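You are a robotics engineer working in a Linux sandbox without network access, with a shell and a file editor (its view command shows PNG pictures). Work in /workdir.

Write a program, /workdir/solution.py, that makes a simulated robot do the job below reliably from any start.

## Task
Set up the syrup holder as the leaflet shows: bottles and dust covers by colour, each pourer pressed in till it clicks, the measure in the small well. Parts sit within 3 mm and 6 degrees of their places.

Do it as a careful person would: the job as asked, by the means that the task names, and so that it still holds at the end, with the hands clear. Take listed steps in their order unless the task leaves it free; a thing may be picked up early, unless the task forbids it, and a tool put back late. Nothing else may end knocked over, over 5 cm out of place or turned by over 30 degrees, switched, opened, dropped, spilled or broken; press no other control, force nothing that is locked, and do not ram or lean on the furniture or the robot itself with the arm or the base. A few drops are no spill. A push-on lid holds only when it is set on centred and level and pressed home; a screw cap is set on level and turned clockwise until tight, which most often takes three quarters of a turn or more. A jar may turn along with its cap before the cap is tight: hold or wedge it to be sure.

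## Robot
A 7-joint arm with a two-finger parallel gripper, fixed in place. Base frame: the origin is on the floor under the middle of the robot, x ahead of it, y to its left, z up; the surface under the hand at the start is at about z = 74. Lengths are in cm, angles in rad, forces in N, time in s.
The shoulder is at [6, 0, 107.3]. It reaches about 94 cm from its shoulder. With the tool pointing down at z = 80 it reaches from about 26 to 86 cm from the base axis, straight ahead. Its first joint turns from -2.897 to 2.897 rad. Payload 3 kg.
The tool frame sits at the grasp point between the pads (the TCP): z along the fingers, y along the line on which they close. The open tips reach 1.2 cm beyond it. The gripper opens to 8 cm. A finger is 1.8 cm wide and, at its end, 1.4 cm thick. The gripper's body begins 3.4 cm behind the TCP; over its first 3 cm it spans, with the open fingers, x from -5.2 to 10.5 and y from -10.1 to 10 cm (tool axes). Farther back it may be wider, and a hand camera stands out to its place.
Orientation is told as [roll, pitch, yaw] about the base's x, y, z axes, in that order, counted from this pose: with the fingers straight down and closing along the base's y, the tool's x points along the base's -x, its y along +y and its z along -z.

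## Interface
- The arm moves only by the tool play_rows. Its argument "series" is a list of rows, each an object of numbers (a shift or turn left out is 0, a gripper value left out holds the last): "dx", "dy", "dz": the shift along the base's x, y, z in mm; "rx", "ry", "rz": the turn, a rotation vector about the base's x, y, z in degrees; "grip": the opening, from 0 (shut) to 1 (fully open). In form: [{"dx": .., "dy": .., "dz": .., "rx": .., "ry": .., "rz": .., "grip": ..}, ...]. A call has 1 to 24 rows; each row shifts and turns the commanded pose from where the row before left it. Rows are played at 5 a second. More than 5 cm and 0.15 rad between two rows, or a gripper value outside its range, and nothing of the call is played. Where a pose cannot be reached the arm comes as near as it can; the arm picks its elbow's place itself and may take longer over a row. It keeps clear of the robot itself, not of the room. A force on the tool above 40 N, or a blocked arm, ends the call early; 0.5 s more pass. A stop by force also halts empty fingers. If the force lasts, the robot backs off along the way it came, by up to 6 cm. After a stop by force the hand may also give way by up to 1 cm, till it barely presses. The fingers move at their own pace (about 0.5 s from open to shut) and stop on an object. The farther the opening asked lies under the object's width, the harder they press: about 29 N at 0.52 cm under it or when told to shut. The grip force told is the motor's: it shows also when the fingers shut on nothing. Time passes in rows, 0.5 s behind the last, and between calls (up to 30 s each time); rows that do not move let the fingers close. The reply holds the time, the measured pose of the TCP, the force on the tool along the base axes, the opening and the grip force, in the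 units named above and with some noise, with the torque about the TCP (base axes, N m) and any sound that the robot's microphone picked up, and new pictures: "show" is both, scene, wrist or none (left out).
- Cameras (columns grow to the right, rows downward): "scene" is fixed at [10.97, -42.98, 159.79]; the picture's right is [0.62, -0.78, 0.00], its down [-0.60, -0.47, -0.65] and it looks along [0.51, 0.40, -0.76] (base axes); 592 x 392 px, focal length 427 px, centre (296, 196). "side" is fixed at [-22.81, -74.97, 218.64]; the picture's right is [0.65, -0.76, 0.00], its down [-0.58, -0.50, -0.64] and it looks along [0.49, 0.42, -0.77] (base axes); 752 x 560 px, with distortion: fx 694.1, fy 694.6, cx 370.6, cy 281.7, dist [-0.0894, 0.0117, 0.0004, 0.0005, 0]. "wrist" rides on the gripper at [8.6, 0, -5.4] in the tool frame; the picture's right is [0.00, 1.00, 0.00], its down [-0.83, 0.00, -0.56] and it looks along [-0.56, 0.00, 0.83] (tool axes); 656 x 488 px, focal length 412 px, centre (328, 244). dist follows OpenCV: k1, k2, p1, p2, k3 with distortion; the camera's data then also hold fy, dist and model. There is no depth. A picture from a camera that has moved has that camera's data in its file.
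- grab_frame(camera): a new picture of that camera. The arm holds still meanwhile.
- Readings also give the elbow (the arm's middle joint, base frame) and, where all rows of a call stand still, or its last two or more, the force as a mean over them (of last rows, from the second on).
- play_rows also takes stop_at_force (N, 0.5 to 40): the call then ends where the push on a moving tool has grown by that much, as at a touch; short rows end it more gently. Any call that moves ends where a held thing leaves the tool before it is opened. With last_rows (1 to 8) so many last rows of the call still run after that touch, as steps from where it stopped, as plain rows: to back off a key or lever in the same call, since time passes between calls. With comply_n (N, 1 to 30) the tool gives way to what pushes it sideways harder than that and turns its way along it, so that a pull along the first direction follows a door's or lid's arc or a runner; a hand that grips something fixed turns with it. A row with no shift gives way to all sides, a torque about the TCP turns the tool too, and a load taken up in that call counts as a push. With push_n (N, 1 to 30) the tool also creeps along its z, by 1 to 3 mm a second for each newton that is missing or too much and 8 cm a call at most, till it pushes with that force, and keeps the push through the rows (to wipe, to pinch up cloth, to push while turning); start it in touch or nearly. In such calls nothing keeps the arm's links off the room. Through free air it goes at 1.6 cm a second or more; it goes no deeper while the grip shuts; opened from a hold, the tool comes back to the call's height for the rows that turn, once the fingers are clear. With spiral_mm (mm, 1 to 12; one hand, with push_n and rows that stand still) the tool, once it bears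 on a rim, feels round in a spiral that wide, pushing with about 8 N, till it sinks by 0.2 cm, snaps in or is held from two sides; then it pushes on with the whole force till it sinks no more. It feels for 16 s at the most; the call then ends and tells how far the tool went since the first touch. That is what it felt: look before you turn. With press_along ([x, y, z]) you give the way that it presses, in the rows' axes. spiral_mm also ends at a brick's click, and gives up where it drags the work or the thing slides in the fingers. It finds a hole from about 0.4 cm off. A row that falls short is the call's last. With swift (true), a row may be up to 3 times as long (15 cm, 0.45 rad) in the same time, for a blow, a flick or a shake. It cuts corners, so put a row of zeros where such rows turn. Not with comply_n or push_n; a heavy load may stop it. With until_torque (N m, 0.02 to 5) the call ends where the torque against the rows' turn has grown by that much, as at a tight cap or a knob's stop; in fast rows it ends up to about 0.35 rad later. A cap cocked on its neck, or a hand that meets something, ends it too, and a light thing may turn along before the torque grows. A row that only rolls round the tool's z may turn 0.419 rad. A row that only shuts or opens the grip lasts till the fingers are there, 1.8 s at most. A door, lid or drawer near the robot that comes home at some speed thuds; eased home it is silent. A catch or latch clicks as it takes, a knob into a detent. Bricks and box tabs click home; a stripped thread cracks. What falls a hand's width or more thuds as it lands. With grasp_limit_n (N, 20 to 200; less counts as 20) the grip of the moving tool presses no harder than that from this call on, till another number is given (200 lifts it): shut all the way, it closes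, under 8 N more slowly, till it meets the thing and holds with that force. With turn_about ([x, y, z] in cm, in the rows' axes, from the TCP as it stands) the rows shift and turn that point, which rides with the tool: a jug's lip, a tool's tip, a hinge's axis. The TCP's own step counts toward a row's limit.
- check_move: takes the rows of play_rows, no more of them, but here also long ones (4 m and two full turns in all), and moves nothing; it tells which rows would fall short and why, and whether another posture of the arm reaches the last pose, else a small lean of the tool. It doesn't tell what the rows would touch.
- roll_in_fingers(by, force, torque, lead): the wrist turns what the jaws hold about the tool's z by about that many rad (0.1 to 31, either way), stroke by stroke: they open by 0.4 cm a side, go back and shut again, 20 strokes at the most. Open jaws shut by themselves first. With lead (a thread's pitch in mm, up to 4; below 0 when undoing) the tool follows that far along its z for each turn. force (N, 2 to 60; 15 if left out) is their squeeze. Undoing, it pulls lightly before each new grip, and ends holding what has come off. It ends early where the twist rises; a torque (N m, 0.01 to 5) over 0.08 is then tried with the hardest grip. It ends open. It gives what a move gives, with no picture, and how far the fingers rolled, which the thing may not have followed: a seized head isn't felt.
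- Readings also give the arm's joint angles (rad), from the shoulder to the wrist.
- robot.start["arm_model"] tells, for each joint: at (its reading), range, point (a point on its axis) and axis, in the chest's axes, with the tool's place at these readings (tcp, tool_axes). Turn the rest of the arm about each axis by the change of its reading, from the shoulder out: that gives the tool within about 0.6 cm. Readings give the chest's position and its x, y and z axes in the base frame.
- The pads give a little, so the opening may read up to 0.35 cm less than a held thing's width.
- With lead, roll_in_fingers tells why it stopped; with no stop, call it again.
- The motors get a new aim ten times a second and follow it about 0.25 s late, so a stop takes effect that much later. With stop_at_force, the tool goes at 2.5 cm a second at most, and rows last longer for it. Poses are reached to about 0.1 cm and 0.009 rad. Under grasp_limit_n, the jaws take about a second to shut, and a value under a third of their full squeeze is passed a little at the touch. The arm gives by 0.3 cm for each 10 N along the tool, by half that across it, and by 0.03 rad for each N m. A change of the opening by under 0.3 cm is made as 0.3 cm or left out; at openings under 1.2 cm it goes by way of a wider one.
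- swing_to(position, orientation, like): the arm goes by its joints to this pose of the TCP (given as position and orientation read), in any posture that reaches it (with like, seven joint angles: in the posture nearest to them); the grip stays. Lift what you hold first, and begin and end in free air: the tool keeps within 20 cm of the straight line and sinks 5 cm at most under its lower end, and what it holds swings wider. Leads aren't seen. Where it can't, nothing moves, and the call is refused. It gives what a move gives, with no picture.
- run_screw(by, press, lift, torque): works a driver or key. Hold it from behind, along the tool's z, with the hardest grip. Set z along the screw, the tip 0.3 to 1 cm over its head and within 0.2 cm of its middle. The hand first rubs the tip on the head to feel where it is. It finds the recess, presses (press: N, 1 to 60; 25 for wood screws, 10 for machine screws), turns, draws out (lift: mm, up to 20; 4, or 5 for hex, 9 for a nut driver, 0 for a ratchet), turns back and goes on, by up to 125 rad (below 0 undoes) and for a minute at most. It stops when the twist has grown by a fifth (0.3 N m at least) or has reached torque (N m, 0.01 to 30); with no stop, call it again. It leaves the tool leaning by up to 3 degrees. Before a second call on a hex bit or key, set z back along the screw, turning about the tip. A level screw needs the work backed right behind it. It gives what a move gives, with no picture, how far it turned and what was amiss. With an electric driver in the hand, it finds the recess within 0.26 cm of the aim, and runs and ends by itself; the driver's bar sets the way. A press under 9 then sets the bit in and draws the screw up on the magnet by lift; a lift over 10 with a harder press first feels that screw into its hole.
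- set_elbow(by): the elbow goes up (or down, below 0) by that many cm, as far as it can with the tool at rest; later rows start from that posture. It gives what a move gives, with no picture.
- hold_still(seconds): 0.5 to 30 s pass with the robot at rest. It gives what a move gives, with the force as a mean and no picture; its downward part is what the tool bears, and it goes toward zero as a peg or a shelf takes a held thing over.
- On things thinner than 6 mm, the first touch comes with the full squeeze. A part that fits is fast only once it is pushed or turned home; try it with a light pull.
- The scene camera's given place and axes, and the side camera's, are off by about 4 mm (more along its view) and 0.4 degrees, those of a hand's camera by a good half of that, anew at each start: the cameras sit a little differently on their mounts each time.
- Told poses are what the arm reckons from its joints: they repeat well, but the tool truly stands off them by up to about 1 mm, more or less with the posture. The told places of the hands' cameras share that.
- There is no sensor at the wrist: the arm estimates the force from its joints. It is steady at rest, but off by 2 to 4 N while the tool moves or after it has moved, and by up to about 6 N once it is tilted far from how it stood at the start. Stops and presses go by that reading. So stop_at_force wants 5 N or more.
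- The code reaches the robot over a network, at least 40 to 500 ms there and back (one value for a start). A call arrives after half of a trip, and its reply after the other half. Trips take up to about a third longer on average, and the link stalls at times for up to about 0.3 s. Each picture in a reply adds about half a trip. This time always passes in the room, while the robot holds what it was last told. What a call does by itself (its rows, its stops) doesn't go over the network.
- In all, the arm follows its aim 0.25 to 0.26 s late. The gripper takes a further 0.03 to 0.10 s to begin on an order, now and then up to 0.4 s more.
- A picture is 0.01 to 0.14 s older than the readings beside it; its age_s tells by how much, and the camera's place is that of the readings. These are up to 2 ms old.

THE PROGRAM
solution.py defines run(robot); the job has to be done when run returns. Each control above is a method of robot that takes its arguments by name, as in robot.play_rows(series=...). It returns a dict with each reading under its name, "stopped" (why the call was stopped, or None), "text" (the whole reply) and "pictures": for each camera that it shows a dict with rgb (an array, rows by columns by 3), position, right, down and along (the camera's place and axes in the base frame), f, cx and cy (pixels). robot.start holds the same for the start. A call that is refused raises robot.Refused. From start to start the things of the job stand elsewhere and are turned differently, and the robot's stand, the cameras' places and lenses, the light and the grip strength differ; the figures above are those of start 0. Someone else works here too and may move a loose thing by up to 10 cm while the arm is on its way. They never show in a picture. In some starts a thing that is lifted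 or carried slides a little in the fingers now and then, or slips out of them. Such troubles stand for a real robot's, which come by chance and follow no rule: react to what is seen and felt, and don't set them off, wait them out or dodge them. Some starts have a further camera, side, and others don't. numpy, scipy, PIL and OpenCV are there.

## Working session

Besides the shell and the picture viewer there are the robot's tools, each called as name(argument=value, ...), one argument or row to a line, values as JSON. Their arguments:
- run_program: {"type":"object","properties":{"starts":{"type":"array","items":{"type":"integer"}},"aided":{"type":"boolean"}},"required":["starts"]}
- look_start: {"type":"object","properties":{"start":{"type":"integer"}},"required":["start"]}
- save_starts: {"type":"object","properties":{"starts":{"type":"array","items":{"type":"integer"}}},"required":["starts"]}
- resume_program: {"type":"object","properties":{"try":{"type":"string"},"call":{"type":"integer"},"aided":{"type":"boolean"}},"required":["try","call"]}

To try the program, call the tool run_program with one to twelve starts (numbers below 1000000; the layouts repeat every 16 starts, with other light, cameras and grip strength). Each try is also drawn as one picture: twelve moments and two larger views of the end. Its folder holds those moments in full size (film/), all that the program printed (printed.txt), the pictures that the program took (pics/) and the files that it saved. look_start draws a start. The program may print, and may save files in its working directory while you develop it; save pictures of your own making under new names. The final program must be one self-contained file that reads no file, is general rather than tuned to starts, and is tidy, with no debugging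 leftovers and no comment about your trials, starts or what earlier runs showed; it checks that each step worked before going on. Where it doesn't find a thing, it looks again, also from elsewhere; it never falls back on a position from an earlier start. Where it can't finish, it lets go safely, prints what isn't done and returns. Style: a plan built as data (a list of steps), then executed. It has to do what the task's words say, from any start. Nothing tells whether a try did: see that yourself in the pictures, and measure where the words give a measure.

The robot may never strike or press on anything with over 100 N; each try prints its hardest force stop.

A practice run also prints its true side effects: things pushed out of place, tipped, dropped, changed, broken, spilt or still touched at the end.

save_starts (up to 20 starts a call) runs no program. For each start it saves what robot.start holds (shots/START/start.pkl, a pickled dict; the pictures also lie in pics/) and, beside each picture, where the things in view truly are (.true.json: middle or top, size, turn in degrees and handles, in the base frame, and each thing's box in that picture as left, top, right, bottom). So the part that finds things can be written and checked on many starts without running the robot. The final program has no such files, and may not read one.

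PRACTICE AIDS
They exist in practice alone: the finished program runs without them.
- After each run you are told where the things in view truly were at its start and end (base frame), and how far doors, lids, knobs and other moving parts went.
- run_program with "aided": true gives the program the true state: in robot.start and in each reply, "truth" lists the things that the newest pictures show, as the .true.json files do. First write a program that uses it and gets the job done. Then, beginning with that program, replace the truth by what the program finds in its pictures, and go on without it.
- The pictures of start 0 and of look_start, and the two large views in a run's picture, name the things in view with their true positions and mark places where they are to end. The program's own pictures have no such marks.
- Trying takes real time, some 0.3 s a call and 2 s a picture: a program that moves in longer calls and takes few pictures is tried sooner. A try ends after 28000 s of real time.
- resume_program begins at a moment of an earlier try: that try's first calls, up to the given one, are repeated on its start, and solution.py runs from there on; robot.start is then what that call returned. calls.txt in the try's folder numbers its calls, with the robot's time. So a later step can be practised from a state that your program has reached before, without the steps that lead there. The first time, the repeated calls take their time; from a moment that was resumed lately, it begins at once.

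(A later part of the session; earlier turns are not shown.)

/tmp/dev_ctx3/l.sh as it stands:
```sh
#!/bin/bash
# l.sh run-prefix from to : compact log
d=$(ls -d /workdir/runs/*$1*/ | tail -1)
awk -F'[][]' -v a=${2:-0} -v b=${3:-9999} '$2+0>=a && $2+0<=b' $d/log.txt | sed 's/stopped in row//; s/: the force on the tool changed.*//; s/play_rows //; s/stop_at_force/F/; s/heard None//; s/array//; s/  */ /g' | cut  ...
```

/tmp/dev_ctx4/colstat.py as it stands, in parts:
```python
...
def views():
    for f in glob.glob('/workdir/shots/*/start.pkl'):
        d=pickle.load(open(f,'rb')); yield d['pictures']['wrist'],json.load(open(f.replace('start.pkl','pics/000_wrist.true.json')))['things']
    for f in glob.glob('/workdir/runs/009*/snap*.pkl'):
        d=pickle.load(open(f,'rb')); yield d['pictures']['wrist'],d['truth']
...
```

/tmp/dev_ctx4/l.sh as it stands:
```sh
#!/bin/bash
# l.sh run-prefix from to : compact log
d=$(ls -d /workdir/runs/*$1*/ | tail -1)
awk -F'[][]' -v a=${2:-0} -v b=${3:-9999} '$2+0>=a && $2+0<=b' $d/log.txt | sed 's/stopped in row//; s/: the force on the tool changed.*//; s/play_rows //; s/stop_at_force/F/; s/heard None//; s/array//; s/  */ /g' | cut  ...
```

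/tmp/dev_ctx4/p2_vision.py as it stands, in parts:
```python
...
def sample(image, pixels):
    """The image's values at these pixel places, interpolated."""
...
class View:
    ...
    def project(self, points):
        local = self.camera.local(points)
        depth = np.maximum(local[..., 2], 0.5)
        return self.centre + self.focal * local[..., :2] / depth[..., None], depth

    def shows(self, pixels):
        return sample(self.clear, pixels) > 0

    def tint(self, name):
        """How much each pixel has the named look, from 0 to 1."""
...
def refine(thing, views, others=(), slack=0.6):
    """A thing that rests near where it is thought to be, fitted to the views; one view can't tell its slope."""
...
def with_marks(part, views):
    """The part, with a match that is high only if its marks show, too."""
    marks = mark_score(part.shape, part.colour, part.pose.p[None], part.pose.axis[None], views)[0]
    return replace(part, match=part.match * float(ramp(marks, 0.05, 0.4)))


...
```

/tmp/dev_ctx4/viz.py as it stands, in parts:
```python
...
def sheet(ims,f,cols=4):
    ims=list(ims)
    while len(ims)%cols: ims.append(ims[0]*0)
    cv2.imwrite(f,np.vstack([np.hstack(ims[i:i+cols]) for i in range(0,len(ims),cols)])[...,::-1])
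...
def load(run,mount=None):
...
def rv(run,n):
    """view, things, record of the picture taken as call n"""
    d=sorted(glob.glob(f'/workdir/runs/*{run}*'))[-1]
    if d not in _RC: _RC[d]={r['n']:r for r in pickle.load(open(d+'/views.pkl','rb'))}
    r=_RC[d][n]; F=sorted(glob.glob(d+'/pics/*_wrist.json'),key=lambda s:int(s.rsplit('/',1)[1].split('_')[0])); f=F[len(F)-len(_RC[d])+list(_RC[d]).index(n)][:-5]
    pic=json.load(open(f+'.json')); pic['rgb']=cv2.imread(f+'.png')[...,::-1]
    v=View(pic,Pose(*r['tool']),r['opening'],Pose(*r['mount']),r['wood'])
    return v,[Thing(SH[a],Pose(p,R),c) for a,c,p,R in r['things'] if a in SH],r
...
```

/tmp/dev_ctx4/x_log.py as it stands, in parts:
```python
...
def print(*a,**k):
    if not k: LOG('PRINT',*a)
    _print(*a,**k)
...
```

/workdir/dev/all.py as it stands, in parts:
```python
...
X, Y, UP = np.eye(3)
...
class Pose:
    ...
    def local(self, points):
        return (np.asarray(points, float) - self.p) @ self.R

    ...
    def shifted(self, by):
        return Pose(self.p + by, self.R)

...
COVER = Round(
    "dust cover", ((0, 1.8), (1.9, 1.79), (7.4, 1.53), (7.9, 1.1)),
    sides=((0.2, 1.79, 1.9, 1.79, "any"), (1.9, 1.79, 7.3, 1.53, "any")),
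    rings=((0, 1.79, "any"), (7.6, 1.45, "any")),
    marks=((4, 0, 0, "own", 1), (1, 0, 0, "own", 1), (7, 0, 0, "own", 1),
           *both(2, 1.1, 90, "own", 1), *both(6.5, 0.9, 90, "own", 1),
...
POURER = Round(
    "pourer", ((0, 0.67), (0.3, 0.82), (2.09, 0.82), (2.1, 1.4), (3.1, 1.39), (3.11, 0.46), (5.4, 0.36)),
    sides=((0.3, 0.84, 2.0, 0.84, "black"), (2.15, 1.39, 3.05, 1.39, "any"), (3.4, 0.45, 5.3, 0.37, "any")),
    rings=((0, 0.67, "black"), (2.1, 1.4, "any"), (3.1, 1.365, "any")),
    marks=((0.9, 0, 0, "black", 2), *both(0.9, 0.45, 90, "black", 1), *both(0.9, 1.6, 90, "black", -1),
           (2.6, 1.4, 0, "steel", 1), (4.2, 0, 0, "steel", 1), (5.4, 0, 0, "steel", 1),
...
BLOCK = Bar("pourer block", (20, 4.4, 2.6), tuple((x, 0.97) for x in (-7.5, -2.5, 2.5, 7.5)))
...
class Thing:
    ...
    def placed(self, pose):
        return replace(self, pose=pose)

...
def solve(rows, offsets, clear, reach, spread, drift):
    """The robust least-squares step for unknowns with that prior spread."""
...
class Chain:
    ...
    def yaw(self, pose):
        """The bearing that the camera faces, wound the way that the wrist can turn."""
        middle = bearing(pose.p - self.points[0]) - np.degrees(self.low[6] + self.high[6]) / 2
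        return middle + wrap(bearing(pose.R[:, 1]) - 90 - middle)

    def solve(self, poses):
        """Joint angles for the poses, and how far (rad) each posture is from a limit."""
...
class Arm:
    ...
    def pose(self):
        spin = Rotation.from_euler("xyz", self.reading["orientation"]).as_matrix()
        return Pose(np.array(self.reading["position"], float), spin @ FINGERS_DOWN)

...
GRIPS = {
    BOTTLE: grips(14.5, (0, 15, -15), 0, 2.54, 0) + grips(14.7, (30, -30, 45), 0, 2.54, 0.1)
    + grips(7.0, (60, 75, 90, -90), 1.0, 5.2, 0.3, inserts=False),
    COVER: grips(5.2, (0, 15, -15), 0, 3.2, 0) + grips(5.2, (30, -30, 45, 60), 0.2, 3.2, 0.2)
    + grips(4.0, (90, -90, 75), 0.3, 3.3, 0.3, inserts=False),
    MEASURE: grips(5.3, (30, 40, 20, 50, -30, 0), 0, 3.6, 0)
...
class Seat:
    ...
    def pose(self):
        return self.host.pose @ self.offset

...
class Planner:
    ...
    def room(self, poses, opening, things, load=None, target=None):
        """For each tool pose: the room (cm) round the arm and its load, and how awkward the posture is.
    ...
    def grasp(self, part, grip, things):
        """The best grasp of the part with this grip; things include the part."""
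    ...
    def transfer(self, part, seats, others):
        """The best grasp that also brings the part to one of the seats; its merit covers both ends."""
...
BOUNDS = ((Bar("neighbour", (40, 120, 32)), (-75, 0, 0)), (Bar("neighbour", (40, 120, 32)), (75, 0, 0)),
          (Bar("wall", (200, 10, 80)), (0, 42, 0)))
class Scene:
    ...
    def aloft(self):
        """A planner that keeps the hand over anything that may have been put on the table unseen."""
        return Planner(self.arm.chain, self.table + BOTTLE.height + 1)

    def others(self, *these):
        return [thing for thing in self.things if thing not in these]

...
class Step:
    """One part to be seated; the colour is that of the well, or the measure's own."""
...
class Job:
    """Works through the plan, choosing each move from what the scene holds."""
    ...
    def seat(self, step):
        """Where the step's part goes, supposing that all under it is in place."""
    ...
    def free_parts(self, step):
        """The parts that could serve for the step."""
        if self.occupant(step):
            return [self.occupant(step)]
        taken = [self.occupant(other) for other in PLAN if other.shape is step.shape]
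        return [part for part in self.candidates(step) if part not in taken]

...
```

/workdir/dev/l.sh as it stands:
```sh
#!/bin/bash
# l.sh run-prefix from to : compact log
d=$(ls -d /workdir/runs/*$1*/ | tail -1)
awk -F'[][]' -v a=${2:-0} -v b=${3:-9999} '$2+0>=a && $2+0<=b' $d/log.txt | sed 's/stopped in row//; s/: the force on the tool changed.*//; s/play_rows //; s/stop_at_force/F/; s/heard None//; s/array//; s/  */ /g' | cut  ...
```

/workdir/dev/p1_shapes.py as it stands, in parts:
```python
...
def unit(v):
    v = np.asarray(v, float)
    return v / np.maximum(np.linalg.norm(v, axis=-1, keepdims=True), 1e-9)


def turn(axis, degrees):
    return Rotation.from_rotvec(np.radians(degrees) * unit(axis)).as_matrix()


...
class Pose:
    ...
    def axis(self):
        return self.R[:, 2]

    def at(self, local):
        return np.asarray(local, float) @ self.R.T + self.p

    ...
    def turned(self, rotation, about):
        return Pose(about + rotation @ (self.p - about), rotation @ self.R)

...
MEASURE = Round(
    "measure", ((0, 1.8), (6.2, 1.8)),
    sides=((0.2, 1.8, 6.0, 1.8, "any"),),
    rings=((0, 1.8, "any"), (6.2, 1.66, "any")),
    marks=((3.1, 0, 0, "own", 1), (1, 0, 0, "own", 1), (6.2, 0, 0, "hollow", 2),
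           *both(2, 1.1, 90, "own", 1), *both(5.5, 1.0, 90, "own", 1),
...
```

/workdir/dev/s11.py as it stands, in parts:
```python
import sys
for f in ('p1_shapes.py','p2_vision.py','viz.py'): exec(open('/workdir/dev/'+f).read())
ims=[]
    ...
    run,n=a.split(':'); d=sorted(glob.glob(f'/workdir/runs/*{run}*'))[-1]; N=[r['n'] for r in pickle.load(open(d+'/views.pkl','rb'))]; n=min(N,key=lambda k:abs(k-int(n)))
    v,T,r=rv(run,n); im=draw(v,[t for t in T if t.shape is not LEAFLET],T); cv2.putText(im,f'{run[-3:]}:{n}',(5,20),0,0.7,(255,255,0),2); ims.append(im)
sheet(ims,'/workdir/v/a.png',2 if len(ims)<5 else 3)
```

View /workdir/v/a.png

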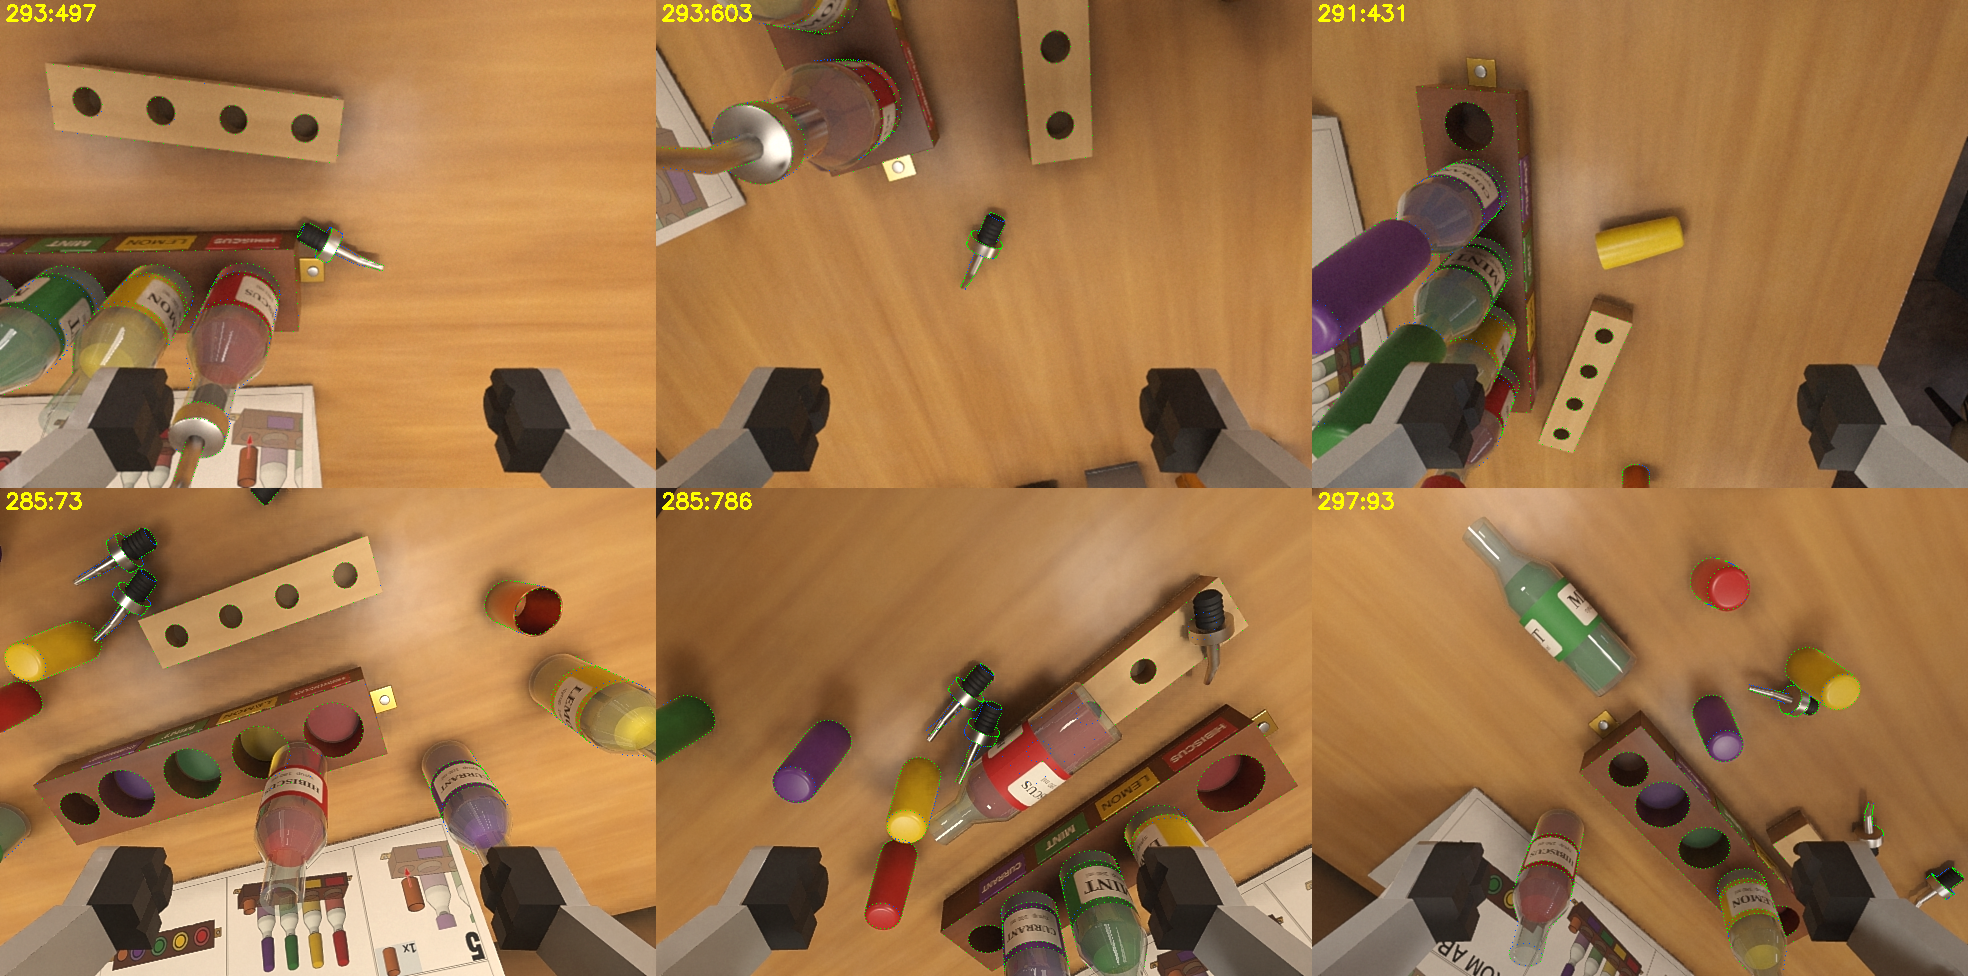

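```bash
cd /workdir/dev; cat > r2.py <<'E'
import sys
exec(open('/workdir/dev/w3.py').read().split("if __name__=='__main__':\n    shape")[0])
def recorded(run,n):
    d=sorted(glob.glob(f'/workdir/runs/*{run}*'))[-1]; N=[r['n'] for r in pickle.load(open(d+'/views.pkl','rb'))]; n=min(N,key=lambda k:abs(k-n))
    v,T,r=rv(run,n); job=Job(FakeRobot); sc=job.scene; H=sc.holder=T[0]; sc.table=H.pose.p[2]
    sc.block=next((t for t in T if t.shape is BLOCK),None); sc.fixtures=T[:2]+[Thing(bar,H.pose@Pose(np.array(at,float))) for bar,at in BOUNDS]
    sc.parts=[t for t in T if isinstance(t.shape,Round)]; sc.mount=Pose(*r['mount']); sc.wood=r['wood']
    W=pickle.load(open(f'/workdir/dev/world{int(run[-3:])%16}.pkl','rb')); sc.bare,sc.wells=W['bare'],W['wells']
    return job,v,r
if __name__=='__main__':
  for run,n,shape,col in (('019_start293',603,POURER,'yellow'),('019_start291',431,COVER,'yellow')):
    job,v,r=recorded(run,n); sc=job.scene; step=Step(shape,col); part=job.free_parts(step)[0]; pl=sc.planner
    print(part.name,sc.holder.pose.local(part.middle),[round(pl.grasp(part,g,sc.things).merit,2) for g in GRIPS[shape]])
    for rests in job.rests(part):
        print(sc.holder.pose.local(rests[0].pose.p),[round(pl.transfer(part.placed(x.pose),[job.seat(step)],sc.others(part)).merit,1) for x in rests],[round(pl.transfer(part,[x],sc.others(part)).merit,1) for x in rests],flush=True)
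E
python3 r2.py
```

```text
pourer [-25.6   -4.7    1.32] [-5.0, np.float64(-4.0), np.float64(-4.0), np.float64(-4.0), np.float64(-4.0), np.float64(-4.0), np.float64(-4.0), np.float64(1.66), np.float64(1.5), np.float64(-0.07), np.float64(-0.07), np.float64(-0.14), np.float64(-0.14), np.float64(1.25), np.float64(1.25), np.float64(1.55), np.float64(1.38), np.float64(-0.92), np.float64(-0.92), np.float64(1.82), np.float64(1.67), np.float64(1.46), np.float64(1.41)]
[-28.82  -5.63   1.26] [-5.0, -5.0, np.float64(0.8), np.float64(0.8), np.float64(0.8), np.float64(-2.3), -5.0, -5.0] [np.float64(1.6), np.float64(1.6), np.float64(1.5), np.float64(1.5), np.float64(1.5), np.float64(1.4), np.float64(1.5), np.float64(1.5)]
[-31.83 -14.62   1.26] [-5.0, -5.0, np.float64(0.8), np.float64(0.8), np.float64(-1.7), np.float64(0.8), np.float64(-0.7), -5.0] [np.float64(1.6), np.float64(1.6), np.float64(1.5), np.float64(1.5), np.float64(1.5), np.float64(1.4), np.float64(1.5), np.float64(1.5)]
[-25.84 -26.63   1.26] [np.float64(-0.7), np.float64(0.8), np.float64(0.8), np.float64(0.8), np.float64(-1.7), -5.0, np.float64(0.8), np.float64(0.8)] [np.float64(1.6), np.float64(1.6), np.float64(1.5), np.float64(1.5), np.float64(1.5), np.float64(1.4), np.float64(1.5), np.float64(1.5)]
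[-25.81   6.37   1.26] [-5.0, -5.0, -5.0, -5.0, -5.0, -5.0, -5.0, -5.0] [-5.0, -5.0, -5.0, np.float64(-1.5), np.float64(-4.8), -5.0, -5.0, -5.0]
[-34.82   0.38   1.26] [-5.0, -5.0, -5.0, np.float64(0.8), np.float64(0.7), -5.0, -5.0, -5.0] [-5.0, -5.0, -5.0, np.float64(0.9), np.float64(1.0), -5.0, -5.0, -5.0]
[-37.83  -8.62   1.26] [-5.0, -5.0, -5.0, np.float64(0.8), np.float64(0.8), np.float64(0.8), -5.0, -5.0] [np.float64(1.2), np.float64(1.2), np.float64(0.9), np.float64(1.4), np.float64(1.4), np.float64(1.2), np.float64(0.9), np.float64(1.2)]
[-34.84 -23.62   1.26] [-5.0, -5.0, np.float64(-0.7), np.float64(0.8), np.float64(-0.7), -5.0, np.float64(0.8), np.float64(-2.1)] [np.float64(1.6), np.float64(1.6), np.float64(1.5), np.float64(1.5), np.float64(1.5), np.float64(1.4), np.float64(1.5), np.float64(1.5)]
[-22.85 -35.63   1.26] [np.float64(0.8), np.float64(0.8), np.float64(0.8), np.float64(0.8), np.float64(-2.3), -5.0, np.float64(0.8), np.float64(0.8)] [np.float64(1.6), np.float64(1.6), np.float64(1.5), np.float64(1.5), np.float64(1.5), np.float64(1.4), np.float64(1.4), np.float64(1.5)]Traceback (most recent call last):
  File "/workdir/dev/r2.py", line 12, in <module>
    job,v,r=recorded(run,n); sc=job.scene; step=Step(shape,col); part=job.free_parts(step)[0]; pl=sc.planner
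                                                                      ~~~~~~~~~~~~~~~~~~~~^^^
IndexError: list index out of range
```

```bash
cd /workdir/dev; sed -i "s/(('019_start293',603,POURER,'yellow'),('019_start291',431,COVER,'yellow'))/(('019_start291',403,COVER,'yellow'),)/; s/round(pl/float(round(pl/g; s/merit,2) for/merit,2)) for/; s/merit,1) for/merit,1)) for/g" r2.py; timeout 100 python3 r2.py | head -7
cat > r3.py <<'E'
exec(open('/workdir/dev/r2.py').read().split("if __name__=='__main__':\n  for")[0])
job,v,r=recorded('019_start286',304); sc=job.scene; print(r['n'],v.tool.p,v.tool.axis,np.array(r['joints']),sc.arm.chain.yaw(v.tool))
print(sc.aloft.room([v.tool.shifted(h*UP) for h in range(29)],r['opening'],sc.things)[0])
print(sc.arm.chain.solve([v.tool.shifted(h*UP) for h in range(0,29,3)]))
E
python3 r3.py; sed -n 298,306p ../runs/019_start286/calls.txt
```

```text
yellow dust cover [  3.85 -14.37   1.74] [-5.0, -5.0, -5.0, -4.67, -4.67, -4.0, -2.15, 1.55, 1.99, 1.94]
[  8.   -16.05  -0.04] [2.0] [-5.0]
[  6.75 -12.3    1.83] [-5.0, 0.9, 0.9, -5.0, -5.0, -5.0, 0.9, 0.9] [1.7, 1.6, 1.6, 1.6, 1.6, 1.6, 1.6, 1.6]
[  2.01 -25.05  -0.04] [1.9] [-5.0]
[  0.75 -21.31   1.83] [-5.0, -5.0, 0.9, -2.2, -2.2, 0.9, 0.9, 0.9] [1.5, 1.5, 1.6, 1.6, 1.6, 1.6, 1.4, 1.5]
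[ 11.01 -25.05  -0.04] [1.7] [-5.0]
[  9.75 -21.3    1.83] [-5.0, 0.9, 0.9, 0.9, -2.2, 0.9, 0.9, 0.9] [1.4, 1.4, 1.4, 1.4, 1.4, 1.6, 1.4, 1.4]
304 [ 69.71 -11.26  94.98] [-0.49  0.68 -0.54] [-0.55  1.33  0.73  0.46  0.01  2.19 -2.25] 125.97941690863857
[-5. -5. -5. -5. -5. -5. -5. -5. -5. -5. -5. -5. -5. -5. -5. -5. -5. -5. -5. -5. -5. -5. -5. -5. -5. -5. -5. -5. -5.]
(array([[-0.38,  1.26,  0.02,  0.45,  0.6 ,  2.24, -2.39],
       [-0.39,  1.23,  0.05,  0.45,  0.6 ,  2.26, -2.36],
       [-0.4 ,  1.15,  0.07,  0.52,  0.59,  2.27, -2.34],
       [-0.4 ,  1.23,  0.07,  0.3 ,  0.64,  2.38, -2.25],
       [-0.41,  1.16,  0.09,  0.37,  0.63,  2.39, -2.25],
       [-0.4 ,  1.22,  0.05,  0.19,  0.73,  2.49, -2.17],
       [-0.41,  1.18,  0.04,  0.19,  0.75,  2.52, -2.14],
       [-0.41,  1.14,  0.04,  0.19,  0.77,  2.55, -2.11],
       [-0.42,  1.11,  0.04,  0.19,  0.79,  2.58, -2.09],
       [-0.42,  1.07,  0.03,  0.19,  0.81,  2.61, -2.07]]), array([ 0.05, -1.  , -1.  , -1.  , -1.  , -1.  , -1.  , -1.  , -1.  , -1.  ]))
298 665.5 s play_rows
299 668.9 s play_rows
300 672.1 s play_rows
301 675.0 s play_rows
302 676.0 s play_rows
303 678.5 s play_rows
304 678.6 s grab_frameTraceback (most recent call last):
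  File "/workdir/dev/r2.py", line 15, in <module>
    print(sc.holder.pose.local(rests[0].pose.p),[float(round(pl.transfer(part.placed(x.pose),[job.seat(step)],sc.others(part)).merit,1)) for x in rests],[float(round(pl.transfer(part,[x],sc.others(part)).merit,1)) for x in rests],flush=True)
    ~~~~~^^^^^^^^^^^^^^^^^^^^^^^^^^^^^^^^^^^^^^^^^^^^^^^^^^^^^^^^^^^^^^^^^^^^^^^^^^^^^^^^^^^^^^^^^^^^^^^^^^^^^^^^^^^^^^^^^^^^^^^^^^^^^^^^^^^^^^^^^^^^^^^^^^^^^^^^^^^^^^^^^^^^^^^^^^^^^^^^^^^^^^^^^^^^^^^^^^^^^^^^^^^^^^^^^^^^^^^^^^^^^^^^^^^^^^^^
BrokenPipeError: [Errno 32] Broken pipe
Exception ignored on flushing sys.stdout:
BrokenPipeError: [Errno 32] Broken pipe
```

```bash
cd /workdir/dev; for r in 285 289 291 293 297; do ./l.sh 019_start$r 0 9999 170 | grep "recheck copper\|searched.*copper measure \[" | tail -2; done; ./l.sh 019_start297 159 200 200 | grep -v "look_round"| head -16;  ./l.sh 019_start289 494 640 200 | grep "PUSH\|searched\|~ {'F': [89]\|choose" | head
```

```text
[4435] recheck copper measure [ 66.43 -18.72 74.82] tilt 0.0 m 0.77 err [0.03 0.08 0.02] tilt 0
[4552] searched; missing [('bottle', 'red'), ('pourer', ''), ('pourer', '')] True ['copper measure [ 66.43 -18.72 74.82] tilt 0.0 m 0.81 err [0.03 0.08 0.02] tilt 0']
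[686] recheck copper measure [ 66.34 -13.54 74.71] tilt 0.0 m 0.50 err [ 0.04 0.16 -0.09] tilt 0
[693] searched; missing [] True ['copper measure [ 66.36 -13.54 74.71] tilt 0.0 m 0.75 err [ 0.06 0.16 -0.09] tilt 0']
[518] recheck copper measure [66.42 6.41 74.84] tilt 0.0 m 0.57 err [0.02 0.11 0.04] tilt 180
[525] searched; missing [] True ['copper measure [66.42 6.41 74.84] tilt 0.0 m 0.77 err [0.02 0.11 0.04] tilt 180']
[731] recheck copper measure [66.37 6.34 74.79] tilt 0.0 m 0.81 err [-0.03 0.14 -0.01] tilt 0
[738] searched; missing [] True ['copper measure [66.37 6.34 74.79] tilt 0.0 m 0.66 err [-0.03 0.14 -0.01] tilt 0']
[541] recheck copper measure [ 66.42 -23.48 74.82] tilt 0.0 m 0.78 err [0.02 0.22 0.02] tilt 0
[551] searched; missing [] True ['copper measure [ 66.42 -23.5 74.82] tilt 0.0 m 0.70 err [0.02 0.2 0.02] tilt 0']
[159] held green bottle [ 62.6 -38.88 76.61] tilt 0.2 m 0.51 err [0.12 0.03 2.61] tilt 180 shift [ 0.05 0.02 -0.13] turn 0.9
[160] ~ {} [62.04, -39.66, 84.02] [4.1, -0.6, 1.7] w 5.11 3: the force on the tool passed i
[162] held green bottle [ 62.65 -38.91 77.5 ] tilt 0.6 m 0.49 err [0.14 0.11 2.6 ] tilt 179 shift [ 0.03 0.06 -0.01] turn 0.6
[164] held green bottle [ 62.38 -44.41 78.56] tilt 88.9 m 0.47 err [-0.04 2.59 0.12] tilt 92 shift [ 0.02 0.05 -0.01] turn 0.2
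[165] lined up; host shift [0. 0. 0.] 0.84
[167] ~ {'F': 7} [62.27, -36.95, 77.53] [-0.6, 0.2, -4.0] w 5.11 11
[167] pressed True off [ 0.04 -0.04 0.01]
[167] seated off [ 0.04 -0.04 0.01] 89.2
[177] elbow {'by': 2.6427094257392696} [-0.22 0.5 -0.4 1.7 0.39 1.09 0.84]
[178] recheck green bottle [ 62.59 -44.37 76.56] tilt 89.4 m 0.50 err [-0.05 2.62 0.05] tilt 90
[178] PRINT green bottle: 3: the force on the tool passed its limit at 42 N (the readings are from after the stop); the commanded pose is now the measured one; looking again
[186] searched; missing [] True ['green bottle [ 61.88 -30.91 76.67] tilt 90.3 m 0.57 err [0.09 0.1 0.03] tilt 90']
[186] == choose green bottle | green bottle [ 61.88 -30.91 76.67] tilt 90.3 m 0.57 err [0.09 0.1 0.03] tilt 90 merit 1.38 seat (([ 62.55, -38.94, 74.02]), 0.0) t 569 clock 375.6
[190] grip 6 merit 1.72 open 7.2
[196] picked green bottle [ 61.88 -30.9 76.63] tilt 89.9 m 0.57 err [0.07 0.11 0.05] tilt 90 w 5.11 q [-0.52 1.06 -0.27 1.18 0.62 1.36 0.55]
[198] held green bottle [ 61.87 -30.89 78.08] tilt 90.6 m 0.47 err [ 0.1 0.13 -0.01] tilt 90 shift [ 0.13 -0.05 -0.06] turn 1.1
[504] searched; missing [] True ['purple dust cover [50.73 -9.45 73.89] tilt 0.0 m 0.69 err [ 0.13 -0.05 -0.06] tilt 0']
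[504] == choose green dust cover | green dust cover [ 56.64 -11.12 73.89] tilt 0.0 m 0.66 err [ 0.14 0.08 -0.06] tilt 0 merit 1.78 seat (([66.48, -1.47, 89.7 ]), 6.5) t 1529 clock 1197.1
[525] == choose purple dust cover | purple dust cover [50.73 -9.45 73.89] tilt 0.0 m 0.69 err [ 0.13 -0.05 -0.06] tilt 0 merit 1.73 seat (([66.54, -8.48, 89.69]), 6.5) t 1588 clock 1246.1
[549] == choose red dust cover | red dust cover [58.4 2.96 75.64] tilt 91.4 m 0.68 err [ 0.17 0.02 -0.16] tilt 93 merit -5.0 seat None t 1659 clock 1301.9
[555] PUSH red dust cover [58.37 2.93 75.72] tilt 91.8 m 0.68 err [ 0.12 -0.02 -0.1 ] tilt 93 (([58.29, 4.98, 76.39]), array([58.7 , -5.61, 76.39]), array([ 0.34, 0. , -0.94]))
[571] searched; missing [] True ['red dust cover [60.13 -7.05 75.68] tilt 91.0 m 0.73 err [ 0.18 0.03 -0.09] tilt 92']
[571] == choose red dust cover | red dust cover [60.13 -7.05 75.68] tilt 91.0 m 0.73 err [ 0.18 0.03 -0.09] tilt 92 merit -5.0 seat None t 1727 clock 1364.9
[575] PUSH red dust cover [60.08 -7.04 75.7 ] tilt 90.5 m 0.73 err [ 0.13 0.03 -0.04] tilt 92 (([59.85, -5. , 76.39]), array([ 61.04, -15.54, 76.39]), array([ 0.34, 0. , -0.94]))
[591] searched; missing [] True ['red dust cover [ 61.1 -17.31 75.58] tilt 91.2 m 0.69 err [ 0.1 -0.04 -0.21] tilt 92']
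[591] == choose red dust cover | red dust cover [ 61.1 -17.31 75.58] tilt 91.2 m 0.69 err [ 0.1 -0.04 -0.21] tilt 92 merit 1.59 seat (([ 50.5 , -16.98, 73.89]), 0.0) t 1797 clock 1425.6
```

```bash
cd /workdir; cat > dev/s12.py <<'E'
import sys
for f in ('p1_shapes.py','p2_vision.py','viz.py'): exec(open('/workdir/dev/'+f).read())
ims=[]
for run,a,b,ref in (('019_start291',486,502,499),('019_start291',516,526,525),('019_start289',655,670,668),('019_start289',684,694,693)):
    d=sorted(glob.glob(f'/workdir/runs/*{run}*'))[-1]; N=[r['n'] for r in pickle.load(open(d+'/views.pkl','rb'))]
    t=[t for t in rv(run,min(N,key=lambda k:abs(k-ref)))[1] if t.shape is MEASURE][0]
    for n in N:
        if a<=n<=b:
            v=rv(run,n)[0]; uv,dd=v.project(t.middle); h=int(v.focal*5/dd); im=np.pad((np.clip(v.rgb,0,1)*255).astype('u1'),((200,200),(200,200),(0,0))); u,w=uv.astype(int)+200
            if v.shows(uv):
                im=cv2.resize(im[w-h:w+h,u-h:u+h],(200,200),interpolation=cv2.INTER_CUBIC); cv2.putText(im,f'{run[-3:]}:{n}',(3,14),0,0.5,(255,255,0),1); ims.append(im)
sheet(ims,'/workdir/v/a.png',7)
E
python3 dev/s12.py
```

```text
(no output)
```

View /workdir/v/a.png

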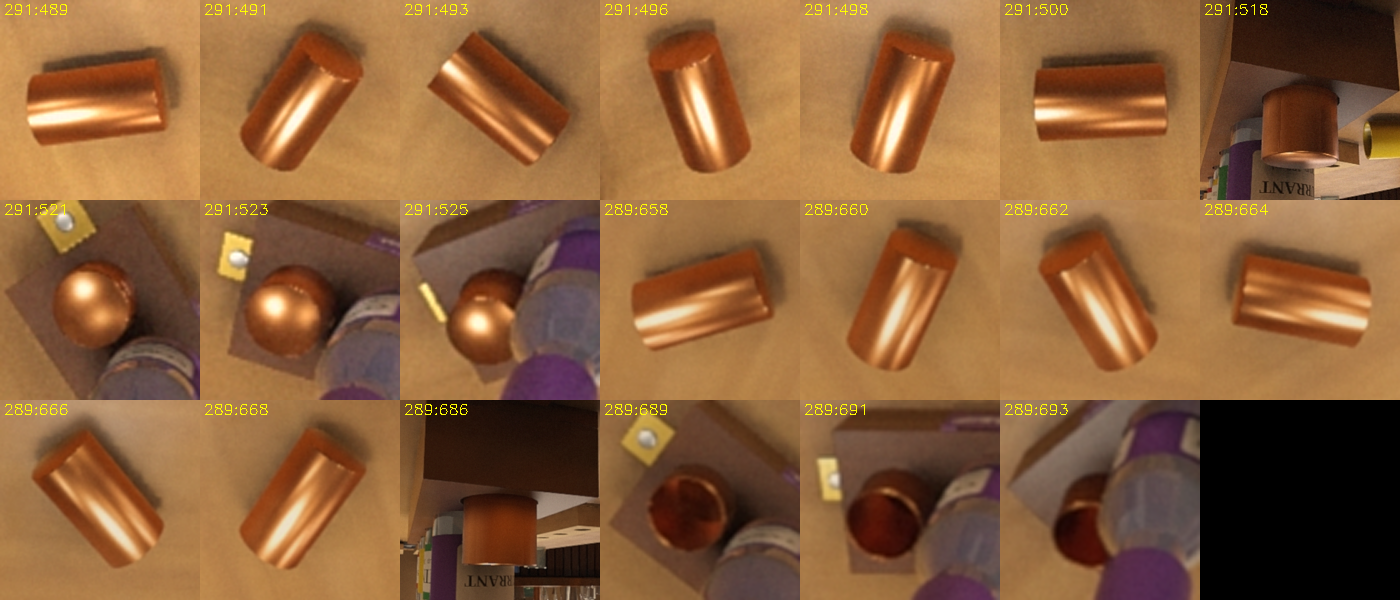

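```bash
cd /workdir; sed -i "s/^for run,a,b,ref in .*/for run,a,b,ref in (('019_start285',4116,4150,4275),('019_start285',4268,4290,4275)):/" dev/s12.py; python3 dev/s12.py; cat > dev/s13.py <<'E'
"""flip test on recorded lying parts"""
import sys
FAINT=.15
for f in ('p1_shapes.py','p2_vision.py','viz.py'): exec(open('/workdir/dev/'+f).read())
CASES=[('019_start285',159,'yellow bottle',245),('019_start289',63,'yellow bottle',99),('019_start293',127,'yellow bottle',157),('019_start297',85,'green bottle',98),('019_start297',178,'green bottle',188),
('019_start285',2893,'yellow dust cover',3040),('019_start289',423,'red dust cover',436),('019_start291',305,'yellow dust cover',326),('019_start293',257,'purple dust cover',270),('019_start293',281,'yellow dust cover',294),('019_start297',327,'yellow dust cover',346),
('019_start291',485,'copper measure',498),('019_start289',654,'copper measure',666),('019_start285',4115,'copper measure',4272)]
def case(run,n0,name,ref):
    d=sorted(glob.glob(f'/workdir/runs/*{run}*'))[-1]; N=[r['n'] for r in pickle.load(open(d+'/views.pkl','rb'))]
    _,T,_=rv(run,min(k for k in N if k>=ref)); t=[x for x in T if x.name==name][0]
    V=[rv(run,n)[0] for n in [k for k in N if k>n0][:4]]
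    return t,V,[x for x in T if x is not t]
if __name__=='__main__':
  for c in CASES:
    t,V,O=case(*c); waist={'bottle':6.75,'dust cover':3.9,'measure':3.1}[t.shape.name]
    f=t.placed(t.pose.turned(turn(UP,180),t.pose.at(waist*UP)))
    a,b=(max((refine(x,V,O,s) for s in (0.6,1.5)),key=lambda q:q.match) for x in (t,f))
    s=''
    if t.shape is MEASURE:
        for v in V:
            for h,o in ((6.2,1),(0,-1)):
                e=a.pose.at(h*UP); fc=o*a.pose.axis@unit(v.camera.p-e); px=v.project(e)[0]
                if fc>0.1: s+=f" {'top' if h else 'base'} f{fc:.2f} h{float(sample(v.tint('hollow'),px)):.2f} {(sample(v.rgb,px)*255).round()};"
    print(c[0][-3:],c[2],f'{a.match:.2f} {with_marks(a,V).match:.2f} flipped {b.match:.2f} {with_marks(b,V).match:.2f}',s)
E
python3 dev/s13.py
```

```text
285 yellow bottle 0.58 0.58 flipped 0.47 0.47 
289 yellow bottle 0.64 0.64 flipped 0.58 0.58 
293 yellow bottle 0.60 0.60 flipped 0.51 0.51 
297 green bottle 0.50 0.50 flipped 0.57 0.57 
297 green bottle 0.57 0.57 flipped 0.52 0.52 
285 yellow dust cover 0.76 0.76 flipped 0.67 0.67 
289 red dust cover 0.68 0.68 flipped 0.49 0.49 
291 yellow dust cover 0.68 0.68 flipped 0.54 0.54 
293 purple dust cover 0.76 0.76 flipped 0.54 0.54 
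293 yellow dust cover 0.65 0.65 flipped 0.55 0.55 
297 yellow dust cover 0.68 0.68 flipped 0.51 0.51 
291 copper measure 0.77 0.77 flipped 0.74 0.74  top f0.20 h0.00 [140.  72.  30.]; top f0.46 h0.00 [133.  58.  17.]; top f0.50 h0.00 [138.  57.  17.];
289 copper measure 0.75 0.75 flipped 0.72 0.72  base f0.14 h0.00 [108.  47.  17.]; base f0.38 h0.00 [125.  52.  15.]; base f0.36 h0.00 [133.  57.  16.];
285 copper measure 0.81 0.81 flipped 0.80 0.80  top f0.54 h0.01 [124.  50.  14.]; top f0.28 h0.00 [113.  52.  19.];
```

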